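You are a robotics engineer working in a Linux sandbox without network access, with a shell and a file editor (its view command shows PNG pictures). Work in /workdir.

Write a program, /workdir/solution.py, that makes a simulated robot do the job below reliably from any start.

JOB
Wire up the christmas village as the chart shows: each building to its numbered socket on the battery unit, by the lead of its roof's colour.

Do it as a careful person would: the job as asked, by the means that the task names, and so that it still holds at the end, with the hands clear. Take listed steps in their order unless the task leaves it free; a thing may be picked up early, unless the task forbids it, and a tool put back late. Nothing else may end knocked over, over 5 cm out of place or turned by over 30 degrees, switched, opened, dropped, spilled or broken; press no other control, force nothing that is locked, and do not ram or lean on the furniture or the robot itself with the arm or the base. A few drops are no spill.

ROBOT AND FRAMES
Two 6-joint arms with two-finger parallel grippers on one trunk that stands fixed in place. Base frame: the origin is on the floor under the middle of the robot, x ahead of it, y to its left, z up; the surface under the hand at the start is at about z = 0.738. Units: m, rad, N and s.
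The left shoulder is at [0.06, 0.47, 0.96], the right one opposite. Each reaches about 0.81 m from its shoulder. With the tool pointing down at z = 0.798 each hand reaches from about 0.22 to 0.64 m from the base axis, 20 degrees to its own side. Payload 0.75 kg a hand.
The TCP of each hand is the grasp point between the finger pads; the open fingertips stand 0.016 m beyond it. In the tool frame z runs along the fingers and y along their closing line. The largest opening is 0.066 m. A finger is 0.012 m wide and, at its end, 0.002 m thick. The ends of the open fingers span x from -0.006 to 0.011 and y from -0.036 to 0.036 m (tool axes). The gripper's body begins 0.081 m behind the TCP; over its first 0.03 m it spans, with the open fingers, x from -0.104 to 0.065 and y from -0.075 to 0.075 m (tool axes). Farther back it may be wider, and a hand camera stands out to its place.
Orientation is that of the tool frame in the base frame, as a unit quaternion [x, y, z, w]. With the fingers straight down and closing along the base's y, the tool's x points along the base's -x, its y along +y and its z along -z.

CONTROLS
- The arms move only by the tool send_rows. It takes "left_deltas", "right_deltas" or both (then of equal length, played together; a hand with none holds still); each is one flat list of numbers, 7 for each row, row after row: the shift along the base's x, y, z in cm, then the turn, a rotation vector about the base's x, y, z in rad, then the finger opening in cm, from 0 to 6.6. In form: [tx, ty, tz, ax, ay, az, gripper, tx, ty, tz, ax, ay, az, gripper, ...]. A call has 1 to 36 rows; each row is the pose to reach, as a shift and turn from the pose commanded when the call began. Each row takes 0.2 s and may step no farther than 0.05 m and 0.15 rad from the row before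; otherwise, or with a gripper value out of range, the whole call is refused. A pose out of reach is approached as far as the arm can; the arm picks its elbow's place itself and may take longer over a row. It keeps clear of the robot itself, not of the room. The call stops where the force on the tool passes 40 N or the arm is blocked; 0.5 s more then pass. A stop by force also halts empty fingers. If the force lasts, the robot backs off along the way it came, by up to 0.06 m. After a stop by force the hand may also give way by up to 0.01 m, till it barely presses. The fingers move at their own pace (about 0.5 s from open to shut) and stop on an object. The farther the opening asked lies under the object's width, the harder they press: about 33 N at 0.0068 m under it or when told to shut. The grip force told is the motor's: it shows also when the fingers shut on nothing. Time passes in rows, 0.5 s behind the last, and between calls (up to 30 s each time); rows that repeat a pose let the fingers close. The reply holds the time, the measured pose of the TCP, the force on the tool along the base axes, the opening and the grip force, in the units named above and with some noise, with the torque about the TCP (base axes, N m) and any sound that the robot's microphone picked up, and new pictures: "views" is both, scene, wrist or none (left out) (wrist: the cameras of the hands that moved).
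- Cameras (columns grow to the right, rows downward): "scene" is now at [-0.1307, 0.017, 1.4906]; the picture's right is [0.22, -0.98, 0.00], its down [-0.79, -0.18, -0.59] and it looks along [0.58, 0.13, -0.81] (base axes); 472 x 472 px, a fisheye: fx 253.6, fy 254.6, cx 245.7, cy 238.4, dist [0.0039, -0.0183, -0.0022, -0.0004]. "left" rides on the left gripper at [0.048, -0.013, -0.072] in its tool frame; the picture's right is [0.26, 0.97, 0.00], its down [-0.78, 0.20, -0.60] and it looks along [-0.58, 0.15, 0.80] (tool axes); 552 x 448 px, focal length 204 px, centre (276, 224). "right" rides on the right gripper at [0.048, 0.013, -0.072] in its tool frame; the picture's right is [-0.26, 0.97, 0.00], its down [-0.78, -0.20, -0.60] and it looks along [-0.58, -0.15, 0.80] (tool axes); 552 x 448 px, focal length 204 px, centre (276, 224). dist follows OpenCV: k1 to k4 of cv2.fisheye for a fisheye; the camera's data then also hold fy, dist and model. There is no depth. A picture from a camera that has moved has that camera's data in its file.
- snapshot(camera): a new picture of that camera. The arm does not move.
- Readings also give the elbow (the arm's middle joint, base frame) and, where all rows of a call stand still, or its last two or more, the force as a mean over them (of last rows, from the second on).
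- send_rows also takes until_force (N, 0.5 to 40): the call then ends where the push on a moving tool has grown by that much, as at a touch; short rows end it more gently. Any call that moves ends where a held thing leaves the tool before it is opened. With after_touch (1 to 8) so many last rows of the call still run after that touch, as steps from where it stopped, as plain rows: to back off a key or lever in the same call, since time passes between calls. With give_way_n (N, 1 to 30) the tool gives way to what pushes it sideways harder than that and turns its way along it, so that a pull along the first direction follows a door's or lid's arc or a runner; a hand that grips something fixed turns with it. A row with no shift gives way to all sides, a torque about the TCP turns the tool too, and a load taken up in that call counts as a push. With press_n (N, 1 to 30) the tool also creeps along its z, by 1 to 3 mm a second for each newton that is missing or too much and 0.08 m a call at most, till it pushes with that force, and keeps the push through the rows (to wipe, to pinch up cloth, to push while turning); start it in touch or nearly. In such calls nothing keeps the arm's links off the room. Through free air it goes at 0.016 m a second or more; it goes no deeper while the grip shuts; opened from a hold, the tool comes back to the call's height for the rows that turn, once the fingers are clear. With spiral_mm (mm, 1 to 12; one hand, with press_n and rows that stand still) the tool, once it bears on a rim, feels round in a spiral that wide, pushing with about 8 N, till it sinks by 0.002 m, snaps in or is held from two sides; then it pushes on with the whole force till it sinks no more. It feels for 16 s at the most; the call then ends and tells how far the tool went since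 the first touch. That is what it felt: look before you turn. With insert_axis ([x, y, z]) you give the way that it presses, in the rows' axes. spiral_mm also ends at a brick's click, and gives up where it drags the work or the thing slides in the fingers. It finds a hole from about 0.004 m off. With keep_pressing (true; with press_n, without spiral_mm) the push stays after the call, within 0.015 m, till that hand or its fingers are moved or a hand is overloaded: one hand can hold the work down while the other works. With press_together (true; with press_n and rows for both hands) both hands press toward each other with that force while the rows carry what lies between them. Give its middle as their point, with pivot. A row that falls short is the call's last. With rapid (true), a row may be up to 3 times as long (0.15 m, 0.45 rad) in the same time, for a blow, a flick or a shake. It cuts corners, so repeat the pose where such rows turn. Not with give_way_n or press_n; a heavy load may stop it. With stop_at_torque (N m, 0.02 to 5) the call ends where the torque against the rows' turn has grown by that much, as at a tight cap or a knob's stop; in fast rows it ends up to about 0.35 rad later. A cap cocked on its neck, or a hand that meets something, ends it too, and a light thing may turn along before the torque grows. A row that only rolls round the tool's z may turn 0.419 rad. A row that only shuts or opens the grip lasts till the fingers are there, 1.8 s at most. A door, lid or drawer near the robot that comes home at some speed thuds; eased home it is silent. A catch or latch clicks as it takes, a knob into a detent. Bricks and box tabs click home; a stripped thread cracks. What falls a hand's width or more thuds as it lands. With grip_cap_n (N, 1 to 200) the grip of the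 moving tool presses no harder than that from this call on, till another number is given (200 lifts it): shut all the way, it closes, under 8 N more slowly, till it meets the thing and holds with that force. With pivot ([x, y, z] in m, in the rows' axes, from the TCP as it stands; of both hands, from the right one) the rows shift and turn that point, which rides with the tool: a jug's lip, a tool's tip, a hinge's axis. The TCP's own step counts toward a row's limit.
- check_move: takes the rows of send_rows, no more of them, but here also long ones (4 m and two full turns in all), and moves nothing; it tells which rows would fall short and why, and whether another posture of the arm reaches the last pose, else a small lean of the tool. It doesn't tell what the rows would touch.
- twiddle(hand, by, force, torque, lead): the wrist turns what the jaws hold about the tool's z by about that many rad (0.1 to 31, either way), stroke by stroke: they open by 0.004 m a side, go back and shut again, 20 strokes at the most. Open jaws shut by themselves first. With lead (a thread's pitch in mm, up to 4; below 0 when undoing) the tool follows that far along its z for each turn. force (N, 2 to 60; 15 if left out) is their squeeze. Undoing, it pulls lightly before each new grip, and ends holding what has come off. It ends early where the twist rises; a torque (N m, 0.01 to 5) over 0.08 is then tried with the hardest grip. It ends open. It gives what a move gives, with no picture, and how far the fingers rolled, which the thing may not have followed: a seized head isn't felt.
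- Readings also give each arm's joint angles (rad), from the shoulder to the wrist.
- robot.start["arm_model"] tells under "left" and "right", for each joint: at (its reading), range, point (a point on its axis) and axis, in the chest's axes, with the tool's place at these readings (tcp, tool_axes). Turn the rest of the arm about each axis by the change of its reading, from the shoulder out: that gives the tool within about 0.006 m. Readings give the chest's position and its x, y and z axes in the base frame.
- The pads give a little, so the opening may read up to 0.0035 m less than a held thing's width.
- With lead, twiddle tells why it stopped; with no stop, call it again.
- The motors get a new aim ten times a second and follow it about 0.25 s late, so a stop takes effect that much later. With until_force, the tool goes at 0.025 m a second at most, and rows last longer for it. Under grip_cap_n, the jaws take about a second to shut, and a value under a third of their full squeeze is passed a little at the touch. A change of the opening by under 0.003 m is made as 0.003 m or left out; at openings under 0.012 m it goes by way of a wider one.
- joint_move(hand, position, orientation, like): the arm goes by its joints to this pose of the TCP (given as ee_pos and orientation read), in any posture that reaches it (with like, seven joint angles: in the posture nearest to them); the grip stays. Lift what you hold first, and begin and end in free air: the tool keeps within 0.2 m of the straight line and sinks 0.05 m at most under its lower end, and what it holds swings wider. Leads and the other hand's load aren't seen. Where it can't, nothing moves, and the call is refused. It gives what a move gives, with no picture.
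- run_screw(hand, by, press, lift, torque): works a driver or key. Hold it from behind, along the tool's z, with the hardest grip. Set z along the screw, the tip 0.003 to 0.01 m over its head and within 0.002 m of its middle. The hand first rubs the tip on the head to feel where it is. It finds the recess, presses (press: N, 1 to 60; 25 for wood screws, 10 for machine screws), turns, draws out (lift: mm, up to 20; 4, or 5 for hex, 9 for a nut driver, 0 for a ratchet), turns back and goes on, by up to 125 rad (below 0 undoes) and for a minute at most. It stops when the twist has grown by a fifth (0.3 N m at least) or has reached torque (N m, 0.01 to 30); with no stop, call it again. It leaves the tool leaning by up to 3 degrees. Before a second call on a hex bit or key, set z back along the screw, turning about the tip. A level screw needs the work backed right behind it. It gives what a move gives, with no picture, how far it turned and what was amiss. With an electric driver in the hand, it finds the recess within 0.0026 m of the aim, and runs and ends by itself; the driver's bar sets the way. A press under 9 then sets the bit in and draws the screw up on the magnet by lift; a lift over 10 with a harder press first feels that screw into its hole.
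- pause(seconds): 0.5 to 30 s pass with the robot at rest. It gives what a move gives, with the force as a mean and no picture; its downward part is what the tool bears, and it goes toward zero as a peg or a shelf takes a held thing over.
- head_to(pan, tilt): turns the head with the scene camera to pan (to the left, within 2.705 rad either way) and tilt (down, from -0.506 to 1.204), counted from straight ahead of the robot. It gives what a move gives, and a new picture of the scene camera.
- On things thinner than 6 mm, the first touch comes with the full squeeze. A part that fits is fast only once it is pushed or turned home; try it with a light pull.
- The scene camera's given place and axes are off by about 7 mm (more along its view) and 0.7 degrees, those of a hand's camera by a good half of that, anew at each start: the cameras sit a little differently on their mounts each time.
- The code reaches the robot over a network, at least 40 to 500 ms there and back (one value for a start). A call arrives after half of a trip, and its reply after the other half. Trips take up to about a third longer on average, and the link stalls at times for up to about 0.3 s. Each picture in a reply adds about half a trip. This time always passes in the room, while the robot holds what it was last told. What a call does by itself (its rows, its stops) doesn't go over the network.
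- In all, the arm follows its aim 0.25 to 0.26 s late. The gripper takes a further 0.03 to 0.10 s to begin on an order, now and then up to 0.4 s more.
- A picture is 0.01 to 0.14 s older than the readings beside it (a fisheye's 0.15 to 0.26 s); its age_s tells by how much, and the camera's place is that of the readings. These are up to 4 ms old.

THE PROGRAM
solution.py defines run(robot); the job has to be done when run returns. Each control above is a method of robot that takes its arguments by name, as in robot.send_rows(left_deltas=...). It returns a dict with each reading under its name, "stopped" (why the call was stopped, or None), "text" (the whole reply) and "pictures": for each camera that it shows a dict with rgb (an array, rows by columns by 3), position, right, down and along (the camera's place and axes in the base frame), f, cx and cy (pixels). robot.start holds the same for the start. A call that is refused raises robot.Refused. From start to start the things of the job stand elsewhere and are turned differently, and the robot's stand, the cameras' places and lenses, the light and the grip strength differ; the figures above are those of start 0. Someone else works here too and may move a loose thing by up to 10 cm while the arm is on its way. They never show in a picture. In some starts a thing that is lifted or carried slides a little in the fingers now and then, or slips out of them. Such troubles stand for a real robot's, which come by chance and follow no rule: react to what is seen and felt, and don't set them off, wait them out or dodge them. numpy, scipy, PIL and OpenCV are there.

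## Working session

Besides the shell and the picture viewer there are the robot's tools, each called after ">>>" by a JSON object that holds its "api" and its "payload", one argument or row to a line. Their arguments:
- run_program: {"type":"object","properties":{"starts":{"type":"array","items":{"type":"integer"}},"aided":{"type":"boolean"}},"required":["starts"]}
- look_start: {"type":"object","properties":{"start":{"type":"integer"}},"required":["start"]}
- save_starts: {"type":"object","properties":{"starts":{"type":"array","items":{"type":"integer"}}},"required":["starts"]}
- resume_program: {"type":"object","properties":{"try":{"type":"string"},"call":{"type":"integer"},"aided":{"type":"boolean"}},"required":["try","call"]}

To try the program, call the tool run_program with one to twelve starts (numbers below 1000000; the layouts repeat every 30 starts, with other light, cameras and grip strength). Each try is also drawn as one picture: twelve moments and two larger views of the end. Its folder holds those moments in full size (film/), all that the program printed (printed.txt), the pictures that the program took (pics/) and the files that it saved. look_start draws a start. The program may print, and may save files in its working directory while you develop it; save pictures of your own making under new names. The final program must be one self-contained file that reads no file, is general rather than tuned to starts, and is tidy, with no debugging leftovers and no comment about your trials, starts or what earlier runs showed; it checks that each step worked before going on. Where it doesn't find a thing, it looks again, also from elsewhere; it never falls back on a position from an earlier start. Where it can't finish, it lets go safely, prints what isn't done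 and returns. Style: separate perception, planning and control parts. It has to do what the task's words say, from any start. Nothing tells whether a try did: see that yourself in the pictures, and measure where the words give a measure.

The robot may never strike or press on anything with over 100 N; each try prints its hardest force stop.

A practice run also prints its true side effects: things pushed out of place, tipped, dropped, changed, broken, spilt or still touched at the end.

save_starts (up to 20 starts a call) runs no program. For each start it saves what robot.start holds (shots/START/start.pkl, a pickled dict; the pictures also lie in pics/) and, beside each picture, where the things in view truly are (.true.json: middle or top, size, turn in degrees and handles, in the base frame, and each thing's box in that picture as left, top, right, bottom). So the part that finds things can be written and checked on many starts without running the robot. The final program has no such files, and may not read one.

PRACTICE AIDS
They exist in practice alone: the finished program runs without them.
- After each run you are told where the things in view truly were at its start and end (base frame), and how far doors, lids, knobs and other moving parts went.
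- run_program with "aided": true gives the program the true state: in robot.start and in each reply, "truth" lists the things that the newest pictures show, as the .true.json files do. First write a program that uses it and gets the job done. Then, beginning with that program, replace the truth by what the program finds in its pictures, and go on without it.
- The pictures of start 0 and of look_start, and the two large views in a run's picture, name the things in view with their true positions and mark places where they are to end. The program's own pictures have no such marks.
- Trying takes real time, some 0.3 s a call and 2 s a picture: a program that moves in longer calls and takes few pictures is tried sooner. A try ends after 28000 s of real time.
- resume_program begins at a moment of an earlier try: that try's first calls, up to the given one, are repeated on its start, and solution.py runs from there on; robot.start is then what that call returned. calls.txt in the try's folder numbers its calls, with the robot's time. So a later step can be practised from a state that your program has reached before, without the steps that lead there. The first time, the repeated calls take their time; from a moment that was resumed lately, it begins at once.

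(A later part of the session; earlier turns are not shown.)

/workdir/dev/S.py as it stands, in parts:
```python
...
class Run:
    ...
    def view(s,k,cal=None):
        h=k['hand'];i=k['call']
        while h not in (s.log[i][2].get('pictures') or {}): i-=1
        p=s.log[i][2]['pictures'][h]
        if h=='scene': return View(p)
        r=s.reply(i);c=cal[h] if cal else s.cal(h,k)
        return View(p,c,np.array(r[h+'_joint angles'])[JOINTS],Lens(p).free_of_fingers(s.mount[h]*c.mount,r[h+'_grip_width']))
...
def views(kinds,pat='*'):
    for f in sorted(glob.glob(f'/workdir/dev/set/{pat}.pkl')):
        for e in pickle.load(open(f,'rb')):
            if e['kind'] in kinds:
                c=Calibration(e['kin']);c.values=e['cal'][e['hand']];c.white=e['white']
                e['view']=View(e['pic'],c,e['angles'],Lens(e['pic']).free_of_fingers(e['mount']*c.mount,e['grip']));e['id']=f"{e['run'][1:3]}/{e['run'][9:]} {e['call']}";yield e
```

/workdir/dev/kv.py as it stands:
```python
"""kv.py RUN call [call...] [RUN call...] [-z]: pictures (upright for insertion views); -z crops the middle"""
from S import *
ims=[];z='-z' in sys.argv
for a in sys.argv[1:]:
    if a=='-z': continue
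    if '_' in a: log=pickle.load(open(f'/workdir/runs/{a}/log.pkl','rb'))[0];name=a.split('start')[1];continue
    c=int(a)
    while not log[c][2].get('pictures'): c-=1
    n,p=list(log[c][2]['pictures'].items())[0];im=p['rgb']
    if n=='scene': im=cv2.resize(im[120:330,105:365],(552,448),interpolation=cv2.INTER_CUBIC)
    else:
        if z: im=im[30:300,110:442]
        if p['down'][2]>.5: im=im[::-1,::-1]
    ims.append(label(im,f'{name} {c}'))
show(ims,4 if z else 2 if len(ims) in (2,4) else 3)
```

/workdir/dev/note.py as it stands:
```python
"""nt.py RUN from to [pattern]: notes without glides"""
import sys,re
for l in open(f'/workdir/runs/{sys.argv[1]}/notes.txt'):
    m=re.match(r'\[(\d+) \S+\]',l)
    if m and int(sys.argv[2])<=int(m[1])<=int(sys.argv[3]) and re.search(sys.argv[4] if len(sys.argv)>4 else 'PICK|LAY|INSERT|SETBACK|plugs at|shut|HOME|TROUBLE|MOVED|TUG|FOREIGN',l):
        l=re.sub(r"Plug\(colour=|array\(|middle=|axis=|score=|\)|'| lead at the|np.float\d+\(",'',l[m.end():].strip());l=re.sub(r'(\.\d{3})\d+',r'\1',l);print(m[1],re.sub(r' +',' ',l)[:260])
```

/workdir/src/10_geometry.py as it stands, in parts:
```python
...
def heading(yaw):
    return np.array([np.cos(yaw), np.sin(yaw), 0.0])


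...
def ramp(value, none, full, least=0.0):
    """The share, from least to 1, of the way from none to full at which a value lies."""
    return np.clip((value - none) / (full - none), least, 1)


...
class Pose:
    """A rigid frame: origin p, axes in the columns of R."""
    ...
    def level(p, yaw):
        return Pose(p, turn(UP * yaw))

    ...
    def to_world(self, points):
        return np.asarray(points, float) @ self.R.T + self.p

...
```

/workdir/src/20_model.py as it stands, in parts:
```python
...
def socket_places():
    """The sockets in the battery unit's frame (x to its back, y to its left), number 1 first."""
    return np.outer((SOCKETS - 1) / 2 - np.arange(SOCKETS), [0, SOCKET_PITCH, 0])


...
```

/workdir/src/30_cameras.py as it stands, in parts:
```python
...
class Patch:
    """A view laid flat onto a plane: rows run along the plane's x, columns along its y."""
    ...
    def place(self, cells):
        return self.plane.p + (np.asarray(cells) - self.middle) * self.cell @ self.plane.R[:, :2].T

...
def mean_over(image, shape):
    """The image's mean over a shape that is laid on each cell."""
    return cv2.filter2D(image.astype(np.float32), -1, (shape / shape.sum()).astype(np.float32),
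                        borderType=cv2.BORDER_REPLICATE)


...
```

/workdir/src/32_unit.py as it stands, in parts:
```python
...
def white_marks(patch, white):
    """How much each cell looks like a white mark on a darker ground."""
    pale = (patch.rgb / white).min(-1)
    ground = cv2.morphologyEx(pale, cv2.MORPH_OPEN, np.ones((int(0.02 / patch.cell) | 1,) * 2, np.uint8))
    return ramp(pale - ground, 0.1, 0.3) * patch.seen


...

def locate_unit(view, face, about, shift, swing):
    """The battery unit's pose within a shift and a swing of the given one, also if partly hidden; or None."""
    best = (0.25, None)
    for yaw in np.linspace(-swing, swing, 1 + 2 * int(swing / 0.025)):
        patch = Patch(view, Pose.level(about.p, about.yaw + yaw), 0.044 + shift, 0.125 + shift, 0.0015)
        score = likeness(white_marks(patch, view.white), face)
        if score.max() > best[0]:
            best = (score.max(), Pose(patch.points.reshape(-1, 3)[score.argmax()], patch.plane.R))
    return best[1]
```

View /workdir/dev/v/a.png

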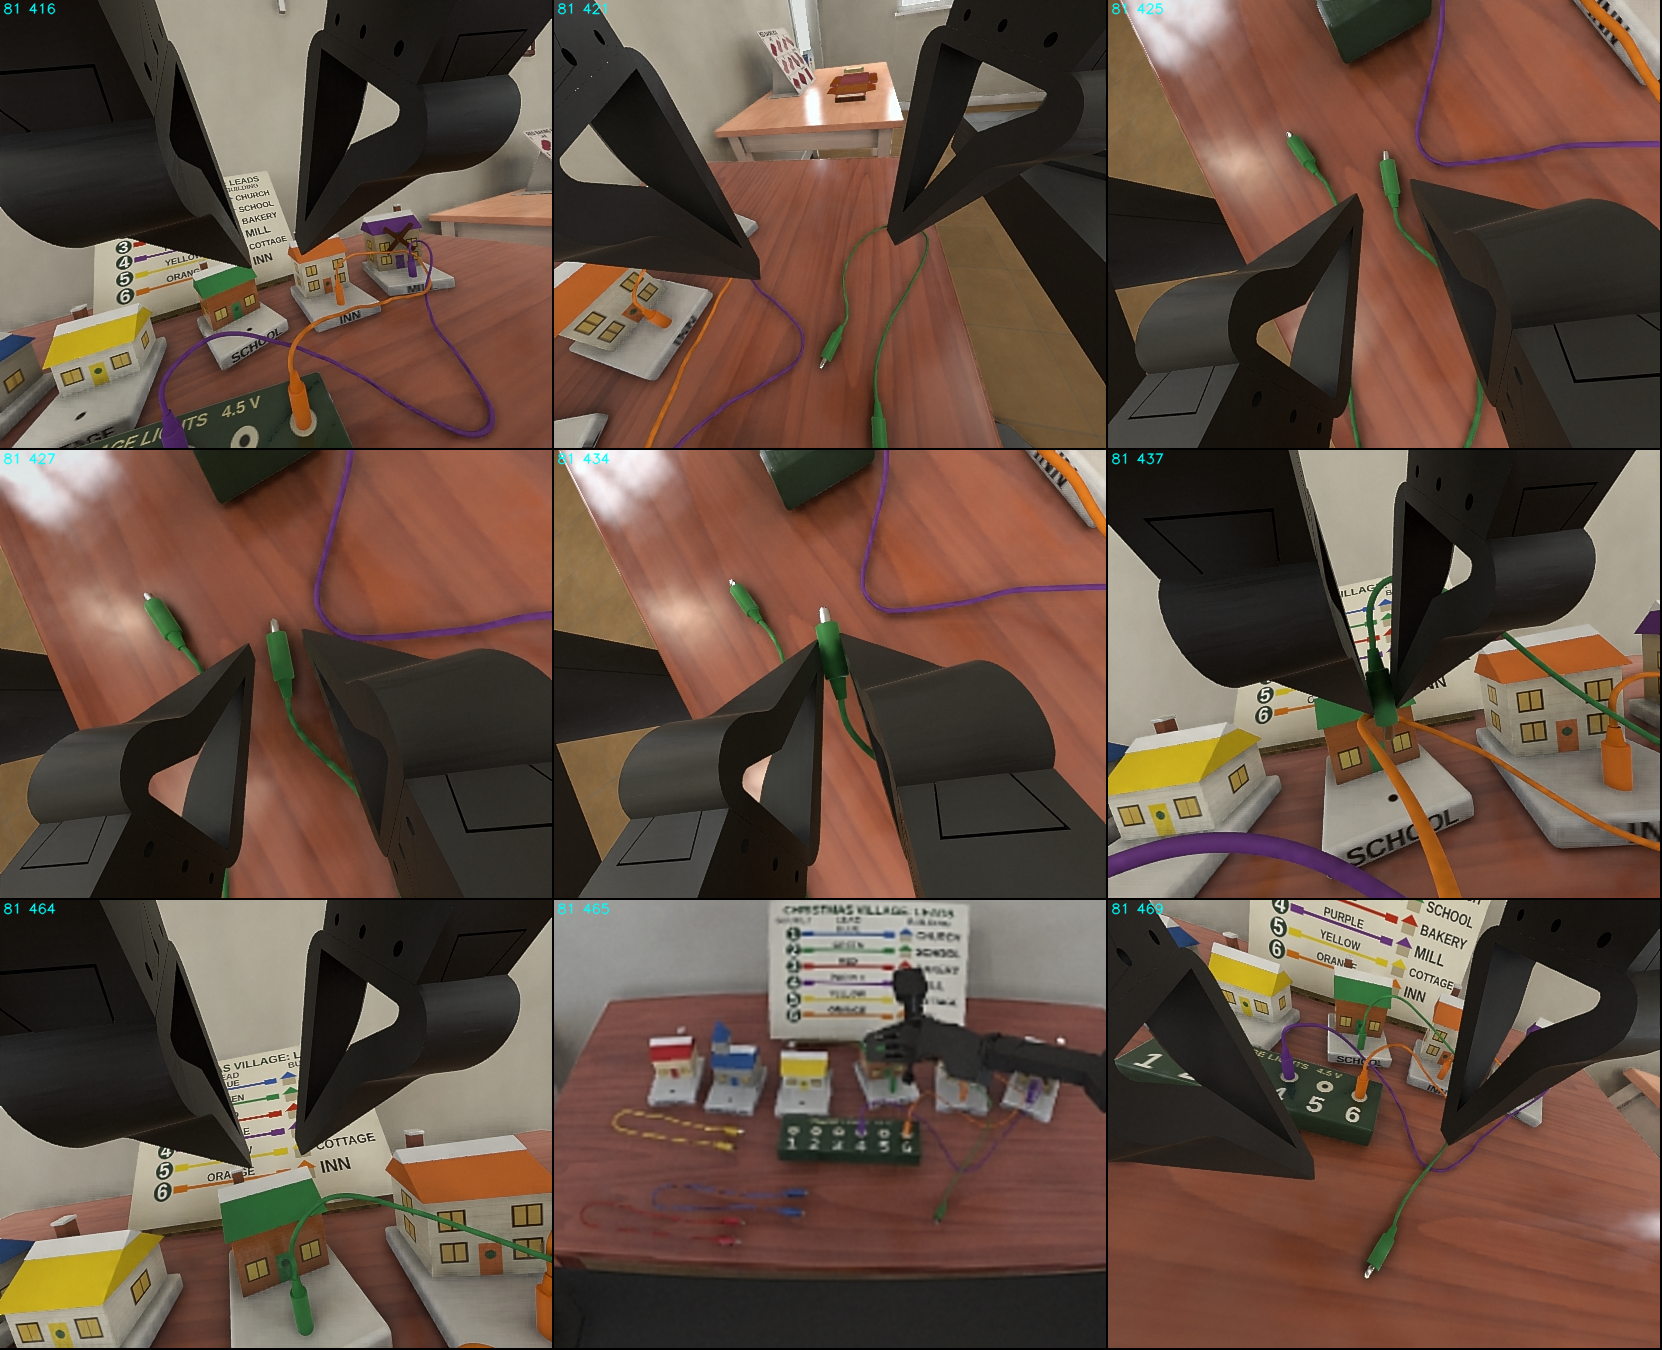

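```bash
cd /workdir; cat src/40_planning.py src/42_grasps.py
```

```text
# ----------------------------------------------------------------------------
# Planning: postures, routes and places to look from
# ----------------------------------------------------------------------------

JOINT_MARGIN = 0.1
MOST_STRETCH = 0.596
LEAST_BEND = 0.25                           # rows can't follow a wrist that is nearly straight
FOREARM_RADIUS = 0.045
GAZE = unit([0.0, -0.62, 1.0])              # in the camera's frame, into the part free of fingers


class Planner:
    """Chooses one arm's motions among the known obstacles. Postures are true joint angles."""

    def __init__(self, arm, village):
        self.arm, self.village, self.kinematics = arm, village, arm.kinematics
        shoulder = Pose(self.kinematics.shoulder)
        self.body = [Block(shoulder, (-1, 0.123), (-2, 2), shoulder.p[2] - 0.128),      # the plate under the arms
                     Block(shoulder, (-0.1, 0.1), (-0.11, 0.11), shoulder.p[2] + 0.04)]

    def margin(self, q):
        return self.kinematics.margin(q - self.arm.calibration.offsets)

    def postures(self, pose, any_bend=False):
        return [q for q in self.kinematics.postures(pose) if self.margin(q) > JOINT_MARGIN
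                and (any_bend or q[4] > LEAST_BEND) and self.kinematics.stretch(pose) < MOST_STRETCH]

    def clearance(self, q, opening, blocks):
        """The least distance of the hand and the forearm from the obstacles."""
        tool, _, places = self.kinematics.chain(q)
        hand, forearm = tool.to_world(hand_points(opening)), np.linspace(places[2], places[3], 10)
        points = np.vstack([hand, forearm])
        radii = np.r_[np.zeros(len(hand)), np.full(len(forearm), FOREARM_RADIUS)]
        lowest = (points[:, 2] - radii).min()
        read = self.kinematics.forward(q - self.arm.calibration.offsets).to_world(hand_points(opening))
        return min([(block.distance(points) - radii).min() for block in blocks if block.top > lowest - 0.05]
                   + [2 * block.distance(read).min() for block in self.body] + [0.05])

    def legs(self, start, goal, stray, depth=4):
        """Postures between which even joint motion keeps the TCP near the straight line."""
        forward = self.kinematics.forward
        middle = (forward(start).p + forward(goal).p) / 2
        off = forward((start + goal) / 2).p - middle
        if depth == 0 or (np.linalg.norm(off) < stray and off[2] > -0.03):
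            return [goal]
        halfway = self.kinematics.placed(middle, (start + goal)[3:] / 2)
        return self.legs(start, halfway, stray, depth - 1) + self.legs(halfway, goal, stray, depth - 1)

    def way_out(self):
        """The poses by which the hand leaves its work.

        A camera that hangs under the hand would hook arched cords on going back, so it first rises ahead of them.
        """
        tool = self.arm.pose
        along = heading(yaw_of(tool.R[:, 2]))
        if tool.R[2, 0] > 0:
            return [tool.shifted(0.025 * UP - 0.05 * tool.R[:, 2])]
        ahead = np.clip(MOST_STRETCH + 0.004 - self.kinematics.stretch(tool), 0, 0.012)
        return [tool.shifted(on * along + up * UP)
                for on, up in ((ahead / 2, 0.012), (ahead, 0.02), (ahead, 0.065), (-0.025, 0.115))]

    def route(self, goal, held):
        """A clear way from the present posture; with a plug in the hand it keeps near the straight line."""
        start, blocks, opening = self.arm.posture, self.village.blocks(), self.arm.opening
        stray, room = (0.03, 0.04) if held else (0.1, 0.03)
        ends = [(self.kinematics.forward(q).p, q[3:]) for q in (start, goal)]
        wanted = min(room, *(self.clearance(q, opening, blocks) - 0.003 for q in (start, goal)))
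        heights = max(place[2] for place, _ in ends) + np.array([-1, 0, 0.04, 0.08, 0.13, 0.2])
        best = (-np.inf, None)
        for height, share in product(heights, (1, 0.3)):
            stops = [start, *(self.kinematics.placed(np.r_[place[:2], height], wrist)
                              for place, wrist in ends if height > place[2] + 0.01), goal]
            path = [q for a, b in zip(stops, stops[1:]) for q in self.legs(a, b, stray * share)]
            swept = np.vstack([np.linspace(a, b, 2 + int(effort(a, b) / 0.12)) for a, b in zip([start] + path, path)])
            clearance = min(self.clearance(q, opening, blocks) for q in swept[1:])
            if min(map(self.margin, path)) < 0.02:
                continue
            if clearance >= wanted:
                return path
            best = max(best, (clearance, path), key=lambda option: option[0])
        return best[1] if best[0] > min(0, wanted) else None

    def rest_posture(self):
        """Fingers down, close before the shoulder: clear of the table, the other arm and the head's view."""
        place = self.kinematics.shoulder + [0.24, 0.03 * SIDE[self.arm.hand], 0.09]
        return self.kinematics.postures(Pose(place, frame_from(-UP, -heading(0))))[0]

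    def viewpoints(self, points, directions, distances, any_bend=False):
        """Postures from which the open hand's camera sees all the points."""
        target, blocks, mount = np.mean(points, 0), self.village.blocks(), self.arm.mount
        free, aimed = self.arm.free_pixels(WIDE_OPEN), frame_from(GAZE, np.array([1.0, 0, 0])).T
        found = []
        for direction, distance, spin in product(directions, distances, np.radians(np.arange(0, 360, 30))):
            axes = frame_from(direction, heading(0.1)) @ turn(UP * spin) @ aimed
            camera = Pose(target - direction * distance, axes)
            tool = camera * mount.inverse()
            pixels = self.arm.lens.pixels(camera.to_local(points)).astype(int)
            if tool.R[2, 2] > -0.15 or (pixels < 8).any() or (pixels >= self.arm.lens.size - 8).any():
                continue
            if free[pixels[:, 1], pixels[:, 0]].all() and self.in_front(tool):
                found += [q for q in self.postures(tool, any_bend) if self.clearance(q, WIDE_OPEN, blocks) > 0.02]
        return found

    def in_front(self, tool):
        """Whether the hand and wrist keep well away from the robot's own trunk and shoulder."""
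        ends = np.array([tool.p, tool.p - tool.R[:, 2] * WRIST_TO_TCP]) - self.kinematics.shoulder
        return ends[:, 0].min() > 0.08 and np.linalg.norm(ends[:, :2], axis=1).min() > 0.2


def looking_down(azimuths, dips):
    """Directions of view for all pairs of these angles, given in degrees."""
    return [heading(a) * np.cos(d) - UP * np.sin(d) for a, d in product(np.radians(azimuths), np.radians(dips))]


def effort(a, b):
    """About how long it takes from one posture to another."""
    return float(np.linalg.norm((a - b) * [2, 2, 2, 1, 1, 1]))


def varied(postures, start, count):
    """Some postures that differ as much as can be, in an order that makes a short tour."""
    weighted = np.array(postures) * [3, 3, 3, 1, 1.5, 0.7]
    chosen = [int(np.argmin([effort(q, start) for q in postures]))]
    while len(chosen) < min(count, len(postures)):
        chosen.append(int(np.linalg.norm(weighted[:, None] - weighted[chosen], axis=-1).min(1).argmax()))
    tour = [start] + [postures[i] for i in chosen]
    for _, (i, j) in product(range(4), combinations(range(1, len(tour) + 1), 2)):
        other = tour[:i] + tour[i:j][::-1] + tour[j:]
        if sum(map(effort, other, other[1:])) < sum(map(effort, tour, tour[1:])):
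            tour = other
    return tour[1:]
# ----------------------------------------------------------------------------
# Planning: how to take a plug and how to put it in
# ----------------------------------------------------------------------------
# The fingers take a lying plug from behind, at a slant. Tipped by a right angle, the hand then
# holds it pin down, with the camera looking at pin and socket.

FINGERTIP = np.array([FINGER[0, 1], 0, FINGER[0, 0]])       # the edge that touches the table
DIPS = np.radians([48, 53, 57])
SKEWS = np.radians([0, 13, -13, 26, -26])
LEANS = np.radians([0, 18, -18])
RELEASE_OPENING = 0.024
TETHER = 0.36                               # how far from its seated end a lead's other plug may be laid

# The room for a move: clearance from obstacles, stretch of the arm, bend of the wrist, margin of the joints.
AMPLE, SCANT = np.array([0.01, 0.568, 0.45, 0.12]), np.array([0.001, MOST_STRETCH, LEAST_BEND, 0.06])
RISKS = np.array([4.5, 2.5, 1.6, 3.5])


@dataclass
class Grasp:
    """The fingers' slant below the level, and their turn against the plug, which shutting undoes."""
    dip: float
    skew: float = 0.0
    sense: int = 1                          # -1 if they come from the pin's side
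    lean: float = 0.0                       # to one side, about the plug's axis

    @property
    def opening(self):
        return 0.026 + 0.01 * abs(self.skew) - 0.014 * abs(self.lean)

    def held(self, colour):
        axis = np.array([np.sin(self.dip), 0, np.cos(self.dip)])
        return Plug(colour, FINGERTIP + PLUG_RADIUS * np.cross([0, 1, 0], axis) + 0.0005 * axis, self.sense * axis)

    def pose(self, plug, back=0.0, up=0.0):
        along = self.sense * heading(yaw_of(plug.axis) + self.skew)
        axes = turn(self.lean * along) @ frame_from(along * np.cos(self.dip) - UP * np.sin(self.dip), UP)
        up += abs(self.lean) * self.opening / 2
        back *= self.sense * heading(yaw_of(plug.axis))
        return Pose(plug.middle - axes @ self.held(plug.colour).middle - back + up * UP, axes)

    def way(self, plug):
        return [self.pose(plug, 0.03, 0.055), self.pose(plug, 0, 0.018), self.pose(plug)]


PLUGGING_GRASPS = [Grasp(dip, skew) for dip, skew in product(DIPS, SKEWS)]
MOVING_GRASPS = [Grasp(*kind) for kind in product(np.radians([48, 66, 84]), SKEWS, (1, -1), LEANS)]


@dataclass
class Insertion:
    """The direction in which the fingers lean while they put a plug in."""
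    azimuth: float

    def pose(self, held, hole, back=0.0, up=0.0):
        """With the pin's tip so far before and over the hole."""
        along = heading(self.azimuth)
        axes = frame_from(-UP, along) @ frame_from(held.axis, UP).T
        return Pose(hole - back * along + up * UP - axes @ held.tip, axes)

    def way(self, held, hole):
        return [self.pose(held, hole, 0.04, 0.06), self.pose(held, hole, 0, 0.045),
                self.pose(held, hole, 0, BODY_HALF - PLUG_HALF)]


@dataclass
class Option:
    """A grasp or an insertion, the posture in which it begins, and how poor a choice it is."""
    move: object
    posture: np.ndarray
    cost: float


class PlugPlanner(Planner):
    def __init__(self, arm, village):
        super().__init__(arm, village)
        self.tried, self.failed = [], []    # postures in which moves of this attempt, and of failed ones, began

    def rated(self, move, way, opening, blocks, cost, tightest=1.0):
        """The options for going along these poses in free space."""
        stretch = max(self.kinematics.stretch(pose) for pose in way)
        if stretch > WRIST_REACH - 0.003 or not all(map(self.in_front, way)):
            return []
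        first = self.kinematics.postures(way[0])[0]
        path = [self.kinematics.nearest(pose, first) for pose in way]
        room = np.array([AMPLE[0], stretch, min(q[4] for q in path), min(map(self.margin, path))])
        if ((AMPLE - room) / (AMPLE - SCANT)).max() < tightest:
            room[0] = min(self.clearance(q, opening, blocks) for q in path)
        tightness = np.maximum((AMPLE - room) / (AMPLE - SCANT), 0)
        risk = tightness @ RISKS + 2 * sum(effort(first, q) < 0.2 for q in self.failed)
        return [Option(move, first, cost + risk)] if tightness.max() < tightest else []

    def obstacles(self, place, give):
        """The obstacles, with the top at this place lowered, as the fingertips are meant to come near it."""
        top = self.village.flat_under(place).top
        return [replace(block, top=top - give) if block.top == top and block.covers(place) else block
                for block in self.village.blocks()]

    def round_plug(self, plug):
        return self.obstacles(plug.middle, 0.01) + [other.block() for other in self.village.loose if other.score > SURE
                                                    and np.linalg.norm(other.middle - plug.middle) > 0.01]

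    def grasps(self, plug, grasps):
        blocks = self.round_plug(plug)
        return [option for grasp in grasps for option in self.rated(
            grasp, grasp.way(plug), grasp.opening, blocks, 5 * abs(grasp.skew) + 12 * abs(grasp.lean))]

    def can_slide(self, plug, grasp, back):
        """Whether the fingers can go along the table between a plug and so far behind it."""
        way = [grasp.pose(plug, share * back, 0.003) for share in (1, 0.5)]
        return bool(self.rated(grasp, way, grasp.opening, self.round_plug(plug), 0))

    def run_up(self, plug, grasp, cords):
        """How far behind a plug the fingers should land, to slide under the cords that cross it."""
        return next((back for back in np.arange(0, 0.05, 0.004) if not np.any(abs(cords + back + 0.003) < 0.011)
                     and self.can_slide(plug, grasp, back)), 0.0)

    def insertions(self, held, socket, tightest=1.0):
        blocks = self.obstacles(socket.p, 0.004)
        insertions = [Insertion(socket.yaw + aside) for aside in np.radians(np.arange(-88, 89, 4))]
        return [option for insertion in insertions for option in self.rated(
            insertion, insertion.way(held, socket.p), RELEASE_OPENING, blocks,
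            (insertion.azimuth - socket.yaw)**2, tightest)]

    def grasps_for(self, plug, socket):
        """The grasps after which this arm can put the plug into the socket, at the cost of both."""
        grasps = self.grasps(plug, PLUGGING_GRASPS)
        after = {dip: self.insertions(Grasp(dip).held(plug.colour), socket) for dip in {g.move.dip for g in grasps}}
        return [replace(grasp, cost=grasp.cost + 8 * (grasp.move.dip - DIPS[0])
                        + min(cost_from(grasp.posture, option) for option in after[grasp.move.dip]))
                for grasp in grasps if after[grasp.move.dip]]

    def difficulty(self, end):
        """The cost of this arm's best insertion at an end; infinite if it has none."""
        return min((option.cost for dip in DIPS[::2]
                    for option in self.insertions(Grasp(dip).held(end.colour), self.village.socket(end))), default=np.inf)

    def free_places(self, origin):
        """Where on the table a plug may be laid that was taken at origin, each with its cost, cheapest first."""
        village = self.village
        places = np.array([[village.unit.p[0] + x, village.unit.p[1] + y, village.table + PLUG_RADIUS]
                           for x, y in product(np.arange(-0.14, 0.09, 0.02), np.arange(-0.34, 0.35, 0.02))])
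        others = village.blocks()[1:] + [plug.block() for plug in village.loose if plug.score]
        anchors = [village.socket(end).p for end in village.seated if end.colour == origin.colour]
        places = places[np.all([block.distance(places) > 0.032 for block in others]
                               + [np.linalg.norm(places - anchor, axis=1) < TETHER for anchor in anchors], 0)]
        own = replace(origin.block(), x=(-0.09, 0.03)).covers(village.cords, 0.01)
        crowded = (np.linalg.norm(places[:, None] - village.cords[~own], axis=-1) < 0.024).sum(1)
        costs = np.polyval([120, 15, 0], np.linalg.norm(places - origin.middle, axis=1)) + 3 * ramp(crowded, 1, 6)
        return [(places[i], costs[i]) for i in np.argsort(costs)]

    def laying(self, origin, grasp, taker):
        """How to lay the held plug near its origin, best so that the other planner's arm (or this) can take it."""
        root, best = origin.middle - 0.12 * origin.axis, (np.inf, None, None)
        for place, toil in self.free_places(origin):
            for bend in np.radians(sorted(range(-160, 181, 20), key=abs)):
                if toil + 1.5 * abs(bend) + 1 > best[0]:
                    break
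                plug, sprung = (Plug(origin.colour, place, heading(yaw_of(place - root) + share * bend), 1.0)
                                for share in (1, 0.8))
                for option in self.grasps(plug, [grasp]):
                    taking = min((other.cost for other in taker.grasps(sprung, PLUGGING_GRASPS[:1])), default=20)
                    cost = toil + 1.5 * abs(bend) + option.cost + taking
                    best = min(best, (cost, plug, option), key=lambda entry: entry[0])
        return best[1:]


def cost_from(posture, option):
    return option.cost + 0.6 * effort(posture, option.posture)


def cheapest(options, posture):
    return min(options, key=lambda option: cost_from(posture, option), default=None)


def inner_first(plugs, socket):
    """A lead's plugs, first the one on the socket's side: its cord won't be drawn across the other."""
    across = np.cross(UP, sum(plug.axis for plug in plugs))
    across *= np.sign(across @ (socket.p - np.mean([plug.middle for plug in plugs], 0)))
    return sorted(plugs, key=lambda plug: -plug.middle @ across)


def working_order(village):
    """One side of the table after the other, each from its farthest lead on, so that few cords fall on loose plugs."""
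    def turn_of(colour):
        return village.side(colour), -max((plug.middle[0] for plug in village.plugs(colour, LIKELY)), default=0)

    return [End(colour, at_unit) for colour, at_unit in product(sorted(village.buildings, key=turn_of), (False, True))]


def next_end(pending, village, arms):
    """The first of these ends whose plug won't stand in the way to a building that still needs its own."""
    def difficulty(end, seated):
        return min(PlugPlanner(arm, replace(village, seated=seated)).difficulty(end) for arm in arms)

    def in_the_way(end):
        return end.at_unit and any(difficulty(other, village.seated | {end}) > max(3, difficulty(other, village.seated) + 1)
                                   for other in pending if not other.at_unit)

    return next(end for end in pending if not in_the_way(end))
```

```bash
cd /workdir/dev; cat ed.py; python3 - <<'E'
from ed import *
import re
f='/workdir/src/32_unit.py';s=open(f).read()
s=s[:s.index('def locate_unit')]+'''def locate_unit(view, face, about, shift, swing):
    """The battery unit's pose within a shift and a swing of the given one, also if partly hidden; or None."""
    best, floor = (0.5, None), 0.05 * np.mean(face**2)
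    for yaw in np.linspace(-swing, swing, 1 + 2 * int(swing / 0.025)):
        patch = Patch(view, Pose.level(about.p, about.yaw + yaw), 0.044 + shift, 0.125 + shift, 0.0015)
        marks, off = white_marks(patch, view.white), np.linalg.norm(patch.points - about.p, axis=-1)
        shown, due = mean_over(marks**2, np.ones_like(face)), mean_over(patch.seen, face**2) * np.mean(face**2)
        score = mean_over(marks, face) * face.mean() / np.sqrt((shown + floor) * (due + floor))
        score = (score - 0.06 * ramp(off, 0.015, 0.03)) * (off < shift)
        if score.max() > best[0]:
            best = (score.max(), Pose(patch.points.reshape(-1, 3)[score.argmax()], patch.plane.R))
    return best[1]
'''
open(f,'w').write(s)
f='/workdir/src/40_planning.py';s=open(f).read()
s=s.replace('''        heights = max(place[2] for place, _ in ends) + np.array([-1, 0, 0.04, 0.08, 0.13, 0.2])
''','''        lowest = self.village.table + OVER_CORDS
        heights = [lowest, *(max(lowest, *(place[2] for place, _ in ends)) + np.array([0.01, 0.04, 0.08, 0.13, 0.2])), 0]
''').replace('''FOREARM_RADIUS = 0.045
''','''FOREARM_RADIUS = 0.045
OVER_CORDS = 0.145                          # the height at which a held plug passes over arched cords
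''')
open(f,'w').write(s)
E
cat > t.py <<'E'
from S import *
F=pickle.load(open('faces.pkl','rb'))
A=[];last=None;rng=np.random.default_rng(0)
for e in views(['hole'],'0[23][27]*'):
    if e['run'] not in F or e['hole'][2]<e['village'].table+.03: continue
    key=(e['run'],len(e['village'].seated))
    if key==last: continue
    last=key
    if e['run']=='032_start84' and e['call']>312: continue
    face,u=F[e['run']]
    for about in (u,Pose.level(u.p+.05*heading(rng.uniform(0,7)),u.yaw+rng.uniform(-.2,.2))):
        f=locate_unit(e['view'],face,about,.11,.3)
        d=np.abs(f.to_world(socket_places())-u.to_world(socket_places())).max() if f else -1
        if not 0<=d<.008: print(e['id'],about is u,round(d*1e3),np.isnan(face).any(),end=' | ')
E
python3 t.py; python3 note.py 032_start77 215 440 'PICK|INSERT|MOVED|raised|SETBACK|LAY|TROUBLE|INSPECT|plugs at|SHOVEL' | cut -c1-200
```

```text
def sub(f,old,new,n=1):
    f='/workdir/'+(f if '.' in f else 'src/'+f+'.py');s=open(f).read();assert s.count(old)>=1,(f,old);assert n!=1 or s.count(old)==1,('many',f,old);open(f,'w').write(s.replace(old,new))
def between(f,a,b,new):
    f='/workdir/'+(f if '.' in f else 'src/'+f+'.py');s=open(f).read();i=s.index(a);j=s.index(b,i+1) if b else len(s);open(f,'w').write(s[:i]+new+s[j:])
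27/47 685 False -1000 False | 27/55 179 True -1000 True | 27/55 179 False -1000 True | 27/55 283 True -1000 True | 27/55 283 False -1000 True | 27/55 469 True -1000 True | 27/55 469 False -1000 True | 27/55 688 True -1000 True | 27/55 688 False -1000 True | 27/55 846 True -1000 True | 27/55 846 False -1000 True | 27/55 1433 True -1000 True | 27/55 1433 False -1000 True | 27/58 277 True -1000 False | 27/58 277 False -1000 False | 27/58 852 True -1000 False | 27/58 852 False -1000 False | 27/58 1254 True -1000 False | 27/58 1254 False -1000 False | 27/67 576 True -1000 False | 27/67 576 False -1000 False | 27/67 669 True -1000 False | 27/67 669 False -1000 False | 27/67 756 True -1000 False | 27/67 756 False -1000 False | 32/81 485 True 27 False | 32/81 485 False 25 False | 32/81 575 True 23 False | 32/81 575 False 25 False | 32/81 668 True 24 False | 32/81 668 False 27 False | 32/81 758 True 24 False | 32/81 758 False 25 False | 220 plugs at [ 0.4 -0.316] [(orange, 0.86, (orange, 0.93]
220 PICK right orange, [ 0.405, -0.313, 0.736 ], [0.254, 0.967, 0. ], 0.0 [48. 0. 0.] 2.093
224 SHOVEL 0.02 [0.4 0.7 0. ] 0.81 [-10. -6. -3. 0. 8. 11. 14. 17. 63. 66. 69.]
239 INSERT orange building [ 0.538 -0.300 0.748 ] -17 0.271
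274 plugs at [ 0.339 -0.127] [(green, 1.0, (green, 0.98, (orange, 0.14, (orange, 0.05]
274 PICK right green, [ 0.339, -0.127 , 0.736 ], [0.138, 0.990, 0. ], 0.0 [48. 0. 0.] 2.921
287 INSERT green building [ 0.533 -0.138 0.748 ] -9 1.500
321 plugs at [ 0.405 -0.313] [(orange, 0.17]
324 plugs at [ 0.463 -0.356] [(orange, 0.29, (orange, 0.13]
327 plugs at [ 0.303 -0.356] []
330 plugs at [ 0.463 -0.206] [(orange, 0.38]
339 INSPECT 3 [ 0.423 -0.276 0.736 ] orange, [ 0.422 , -0.281, 0.735], [-0.212, -0.941, -0.260], 0.262
339 PICK right orange, [ 0.422 , -0.281, 0.736 ], [-0.220, -0.975, 0. ], 0.0 [57. 0. 0.] 8.079
344 SHOVEL 0.028 [-0.3 -0.6 0. ] 0.42 [-70. -67. -64. -61. -58. -55. -52. -15. -12. -9. -6. -3. 0. 3. 25. 28. 44. 47. 50. 53. 56.]
356 TROUBLE stopped in row 1 (right hand: the force on the tool passed its limit at 40 N (the readings are from after the stop; the commanded pose is now the measured one [-0.8, -0.5, 5.1]
356 raised the right arm did not arrive: stopped in row 1 (right hand: the force on the tool passed its limit at 40 N (the readings are from after the stop; the commanded pose is now the measured one
356 SETBACK orange battery unit the right arm did not arrive: stopped in row 1 (right hand: the force on the tool passed its limit at 40 N (the readings are from after the stop; the commanded pose is 
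367 plugs at [ 0.423 -0.276] [(orange, 0.4, (orange, 0.45, (purple, 0.21, (green, 0.19]
376 INSPECT 3 [ 0.595 -0.369 0.736 ] purple, [ 0.590, -0.364, 0.743], [0.919, 0.379, 0.105], 0.0
379 plugs at [ 0.463 -0.206] [(green, 0.89, (green, 0.04]
388 INSPECT 3 [ 0.430 -0.28 0.736 ] orange, [ 0.429, -0.282, 0.738], [0.014, 0.979, 0.203], 0.327
388 PICK right orange, [ 0.429, -0.282, 0.736 ], [0.014, 0.999, 0. ], 0.0 [48. 0. 0.] 2.012
392 raised the orange plug is not where it was seen
392 SETBACK orange battery unit the orange plug is not where it was seen
402 plugs at [ 0.595 -0.369] [(orange, 0.06, (orange, 0.15, (orange, 0.67, (orange, 0.13]
411 INSPECT 3 [ 0.514 -0.422 0.736 ] orange, [ 0.514, -0.424, 0.778], [-0.008, 0.870, 0.492], 0.010
414 plugs at [ 0.563 -0.356] [(green, 0.06, (orange, 0.24]
417 plugs at [ 0.463 -0.356] [(orange, 0.08]
420 plugs at [ 0.563 -0.506] [(orange, 0.12, (orange, 0.23, (orange, 0.07]
423 plugs at [ 0.563 -0.206] []
426 plugs at [ 0.463 -0.506] []
429 plugs at [ 0.463 -0.206] [(green, 0.67, (orange, 0.06, (orange, 0.22, (green, 0.04, (orange, 0.16]
432 plugs at [ 0.303 -0.356] []
```

```bash
cd /workdir/dev; python3 kv.py 032_start77 220 224 321 330 344 346 367 388 392;  python3 note.py 032_start77 344 360 | cut -c1-150
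```

```text
356 TROUBLE stopped in row 1 (right hand: the force on the tool passed its limit at 40 N (the readings are from after the stop; the commanded pose is 
356 SETBACK orange battery unit the right arm did not arrive: stopped in row 1 (right hand: the force on the tool passed its limit at 40 N (the readin
```

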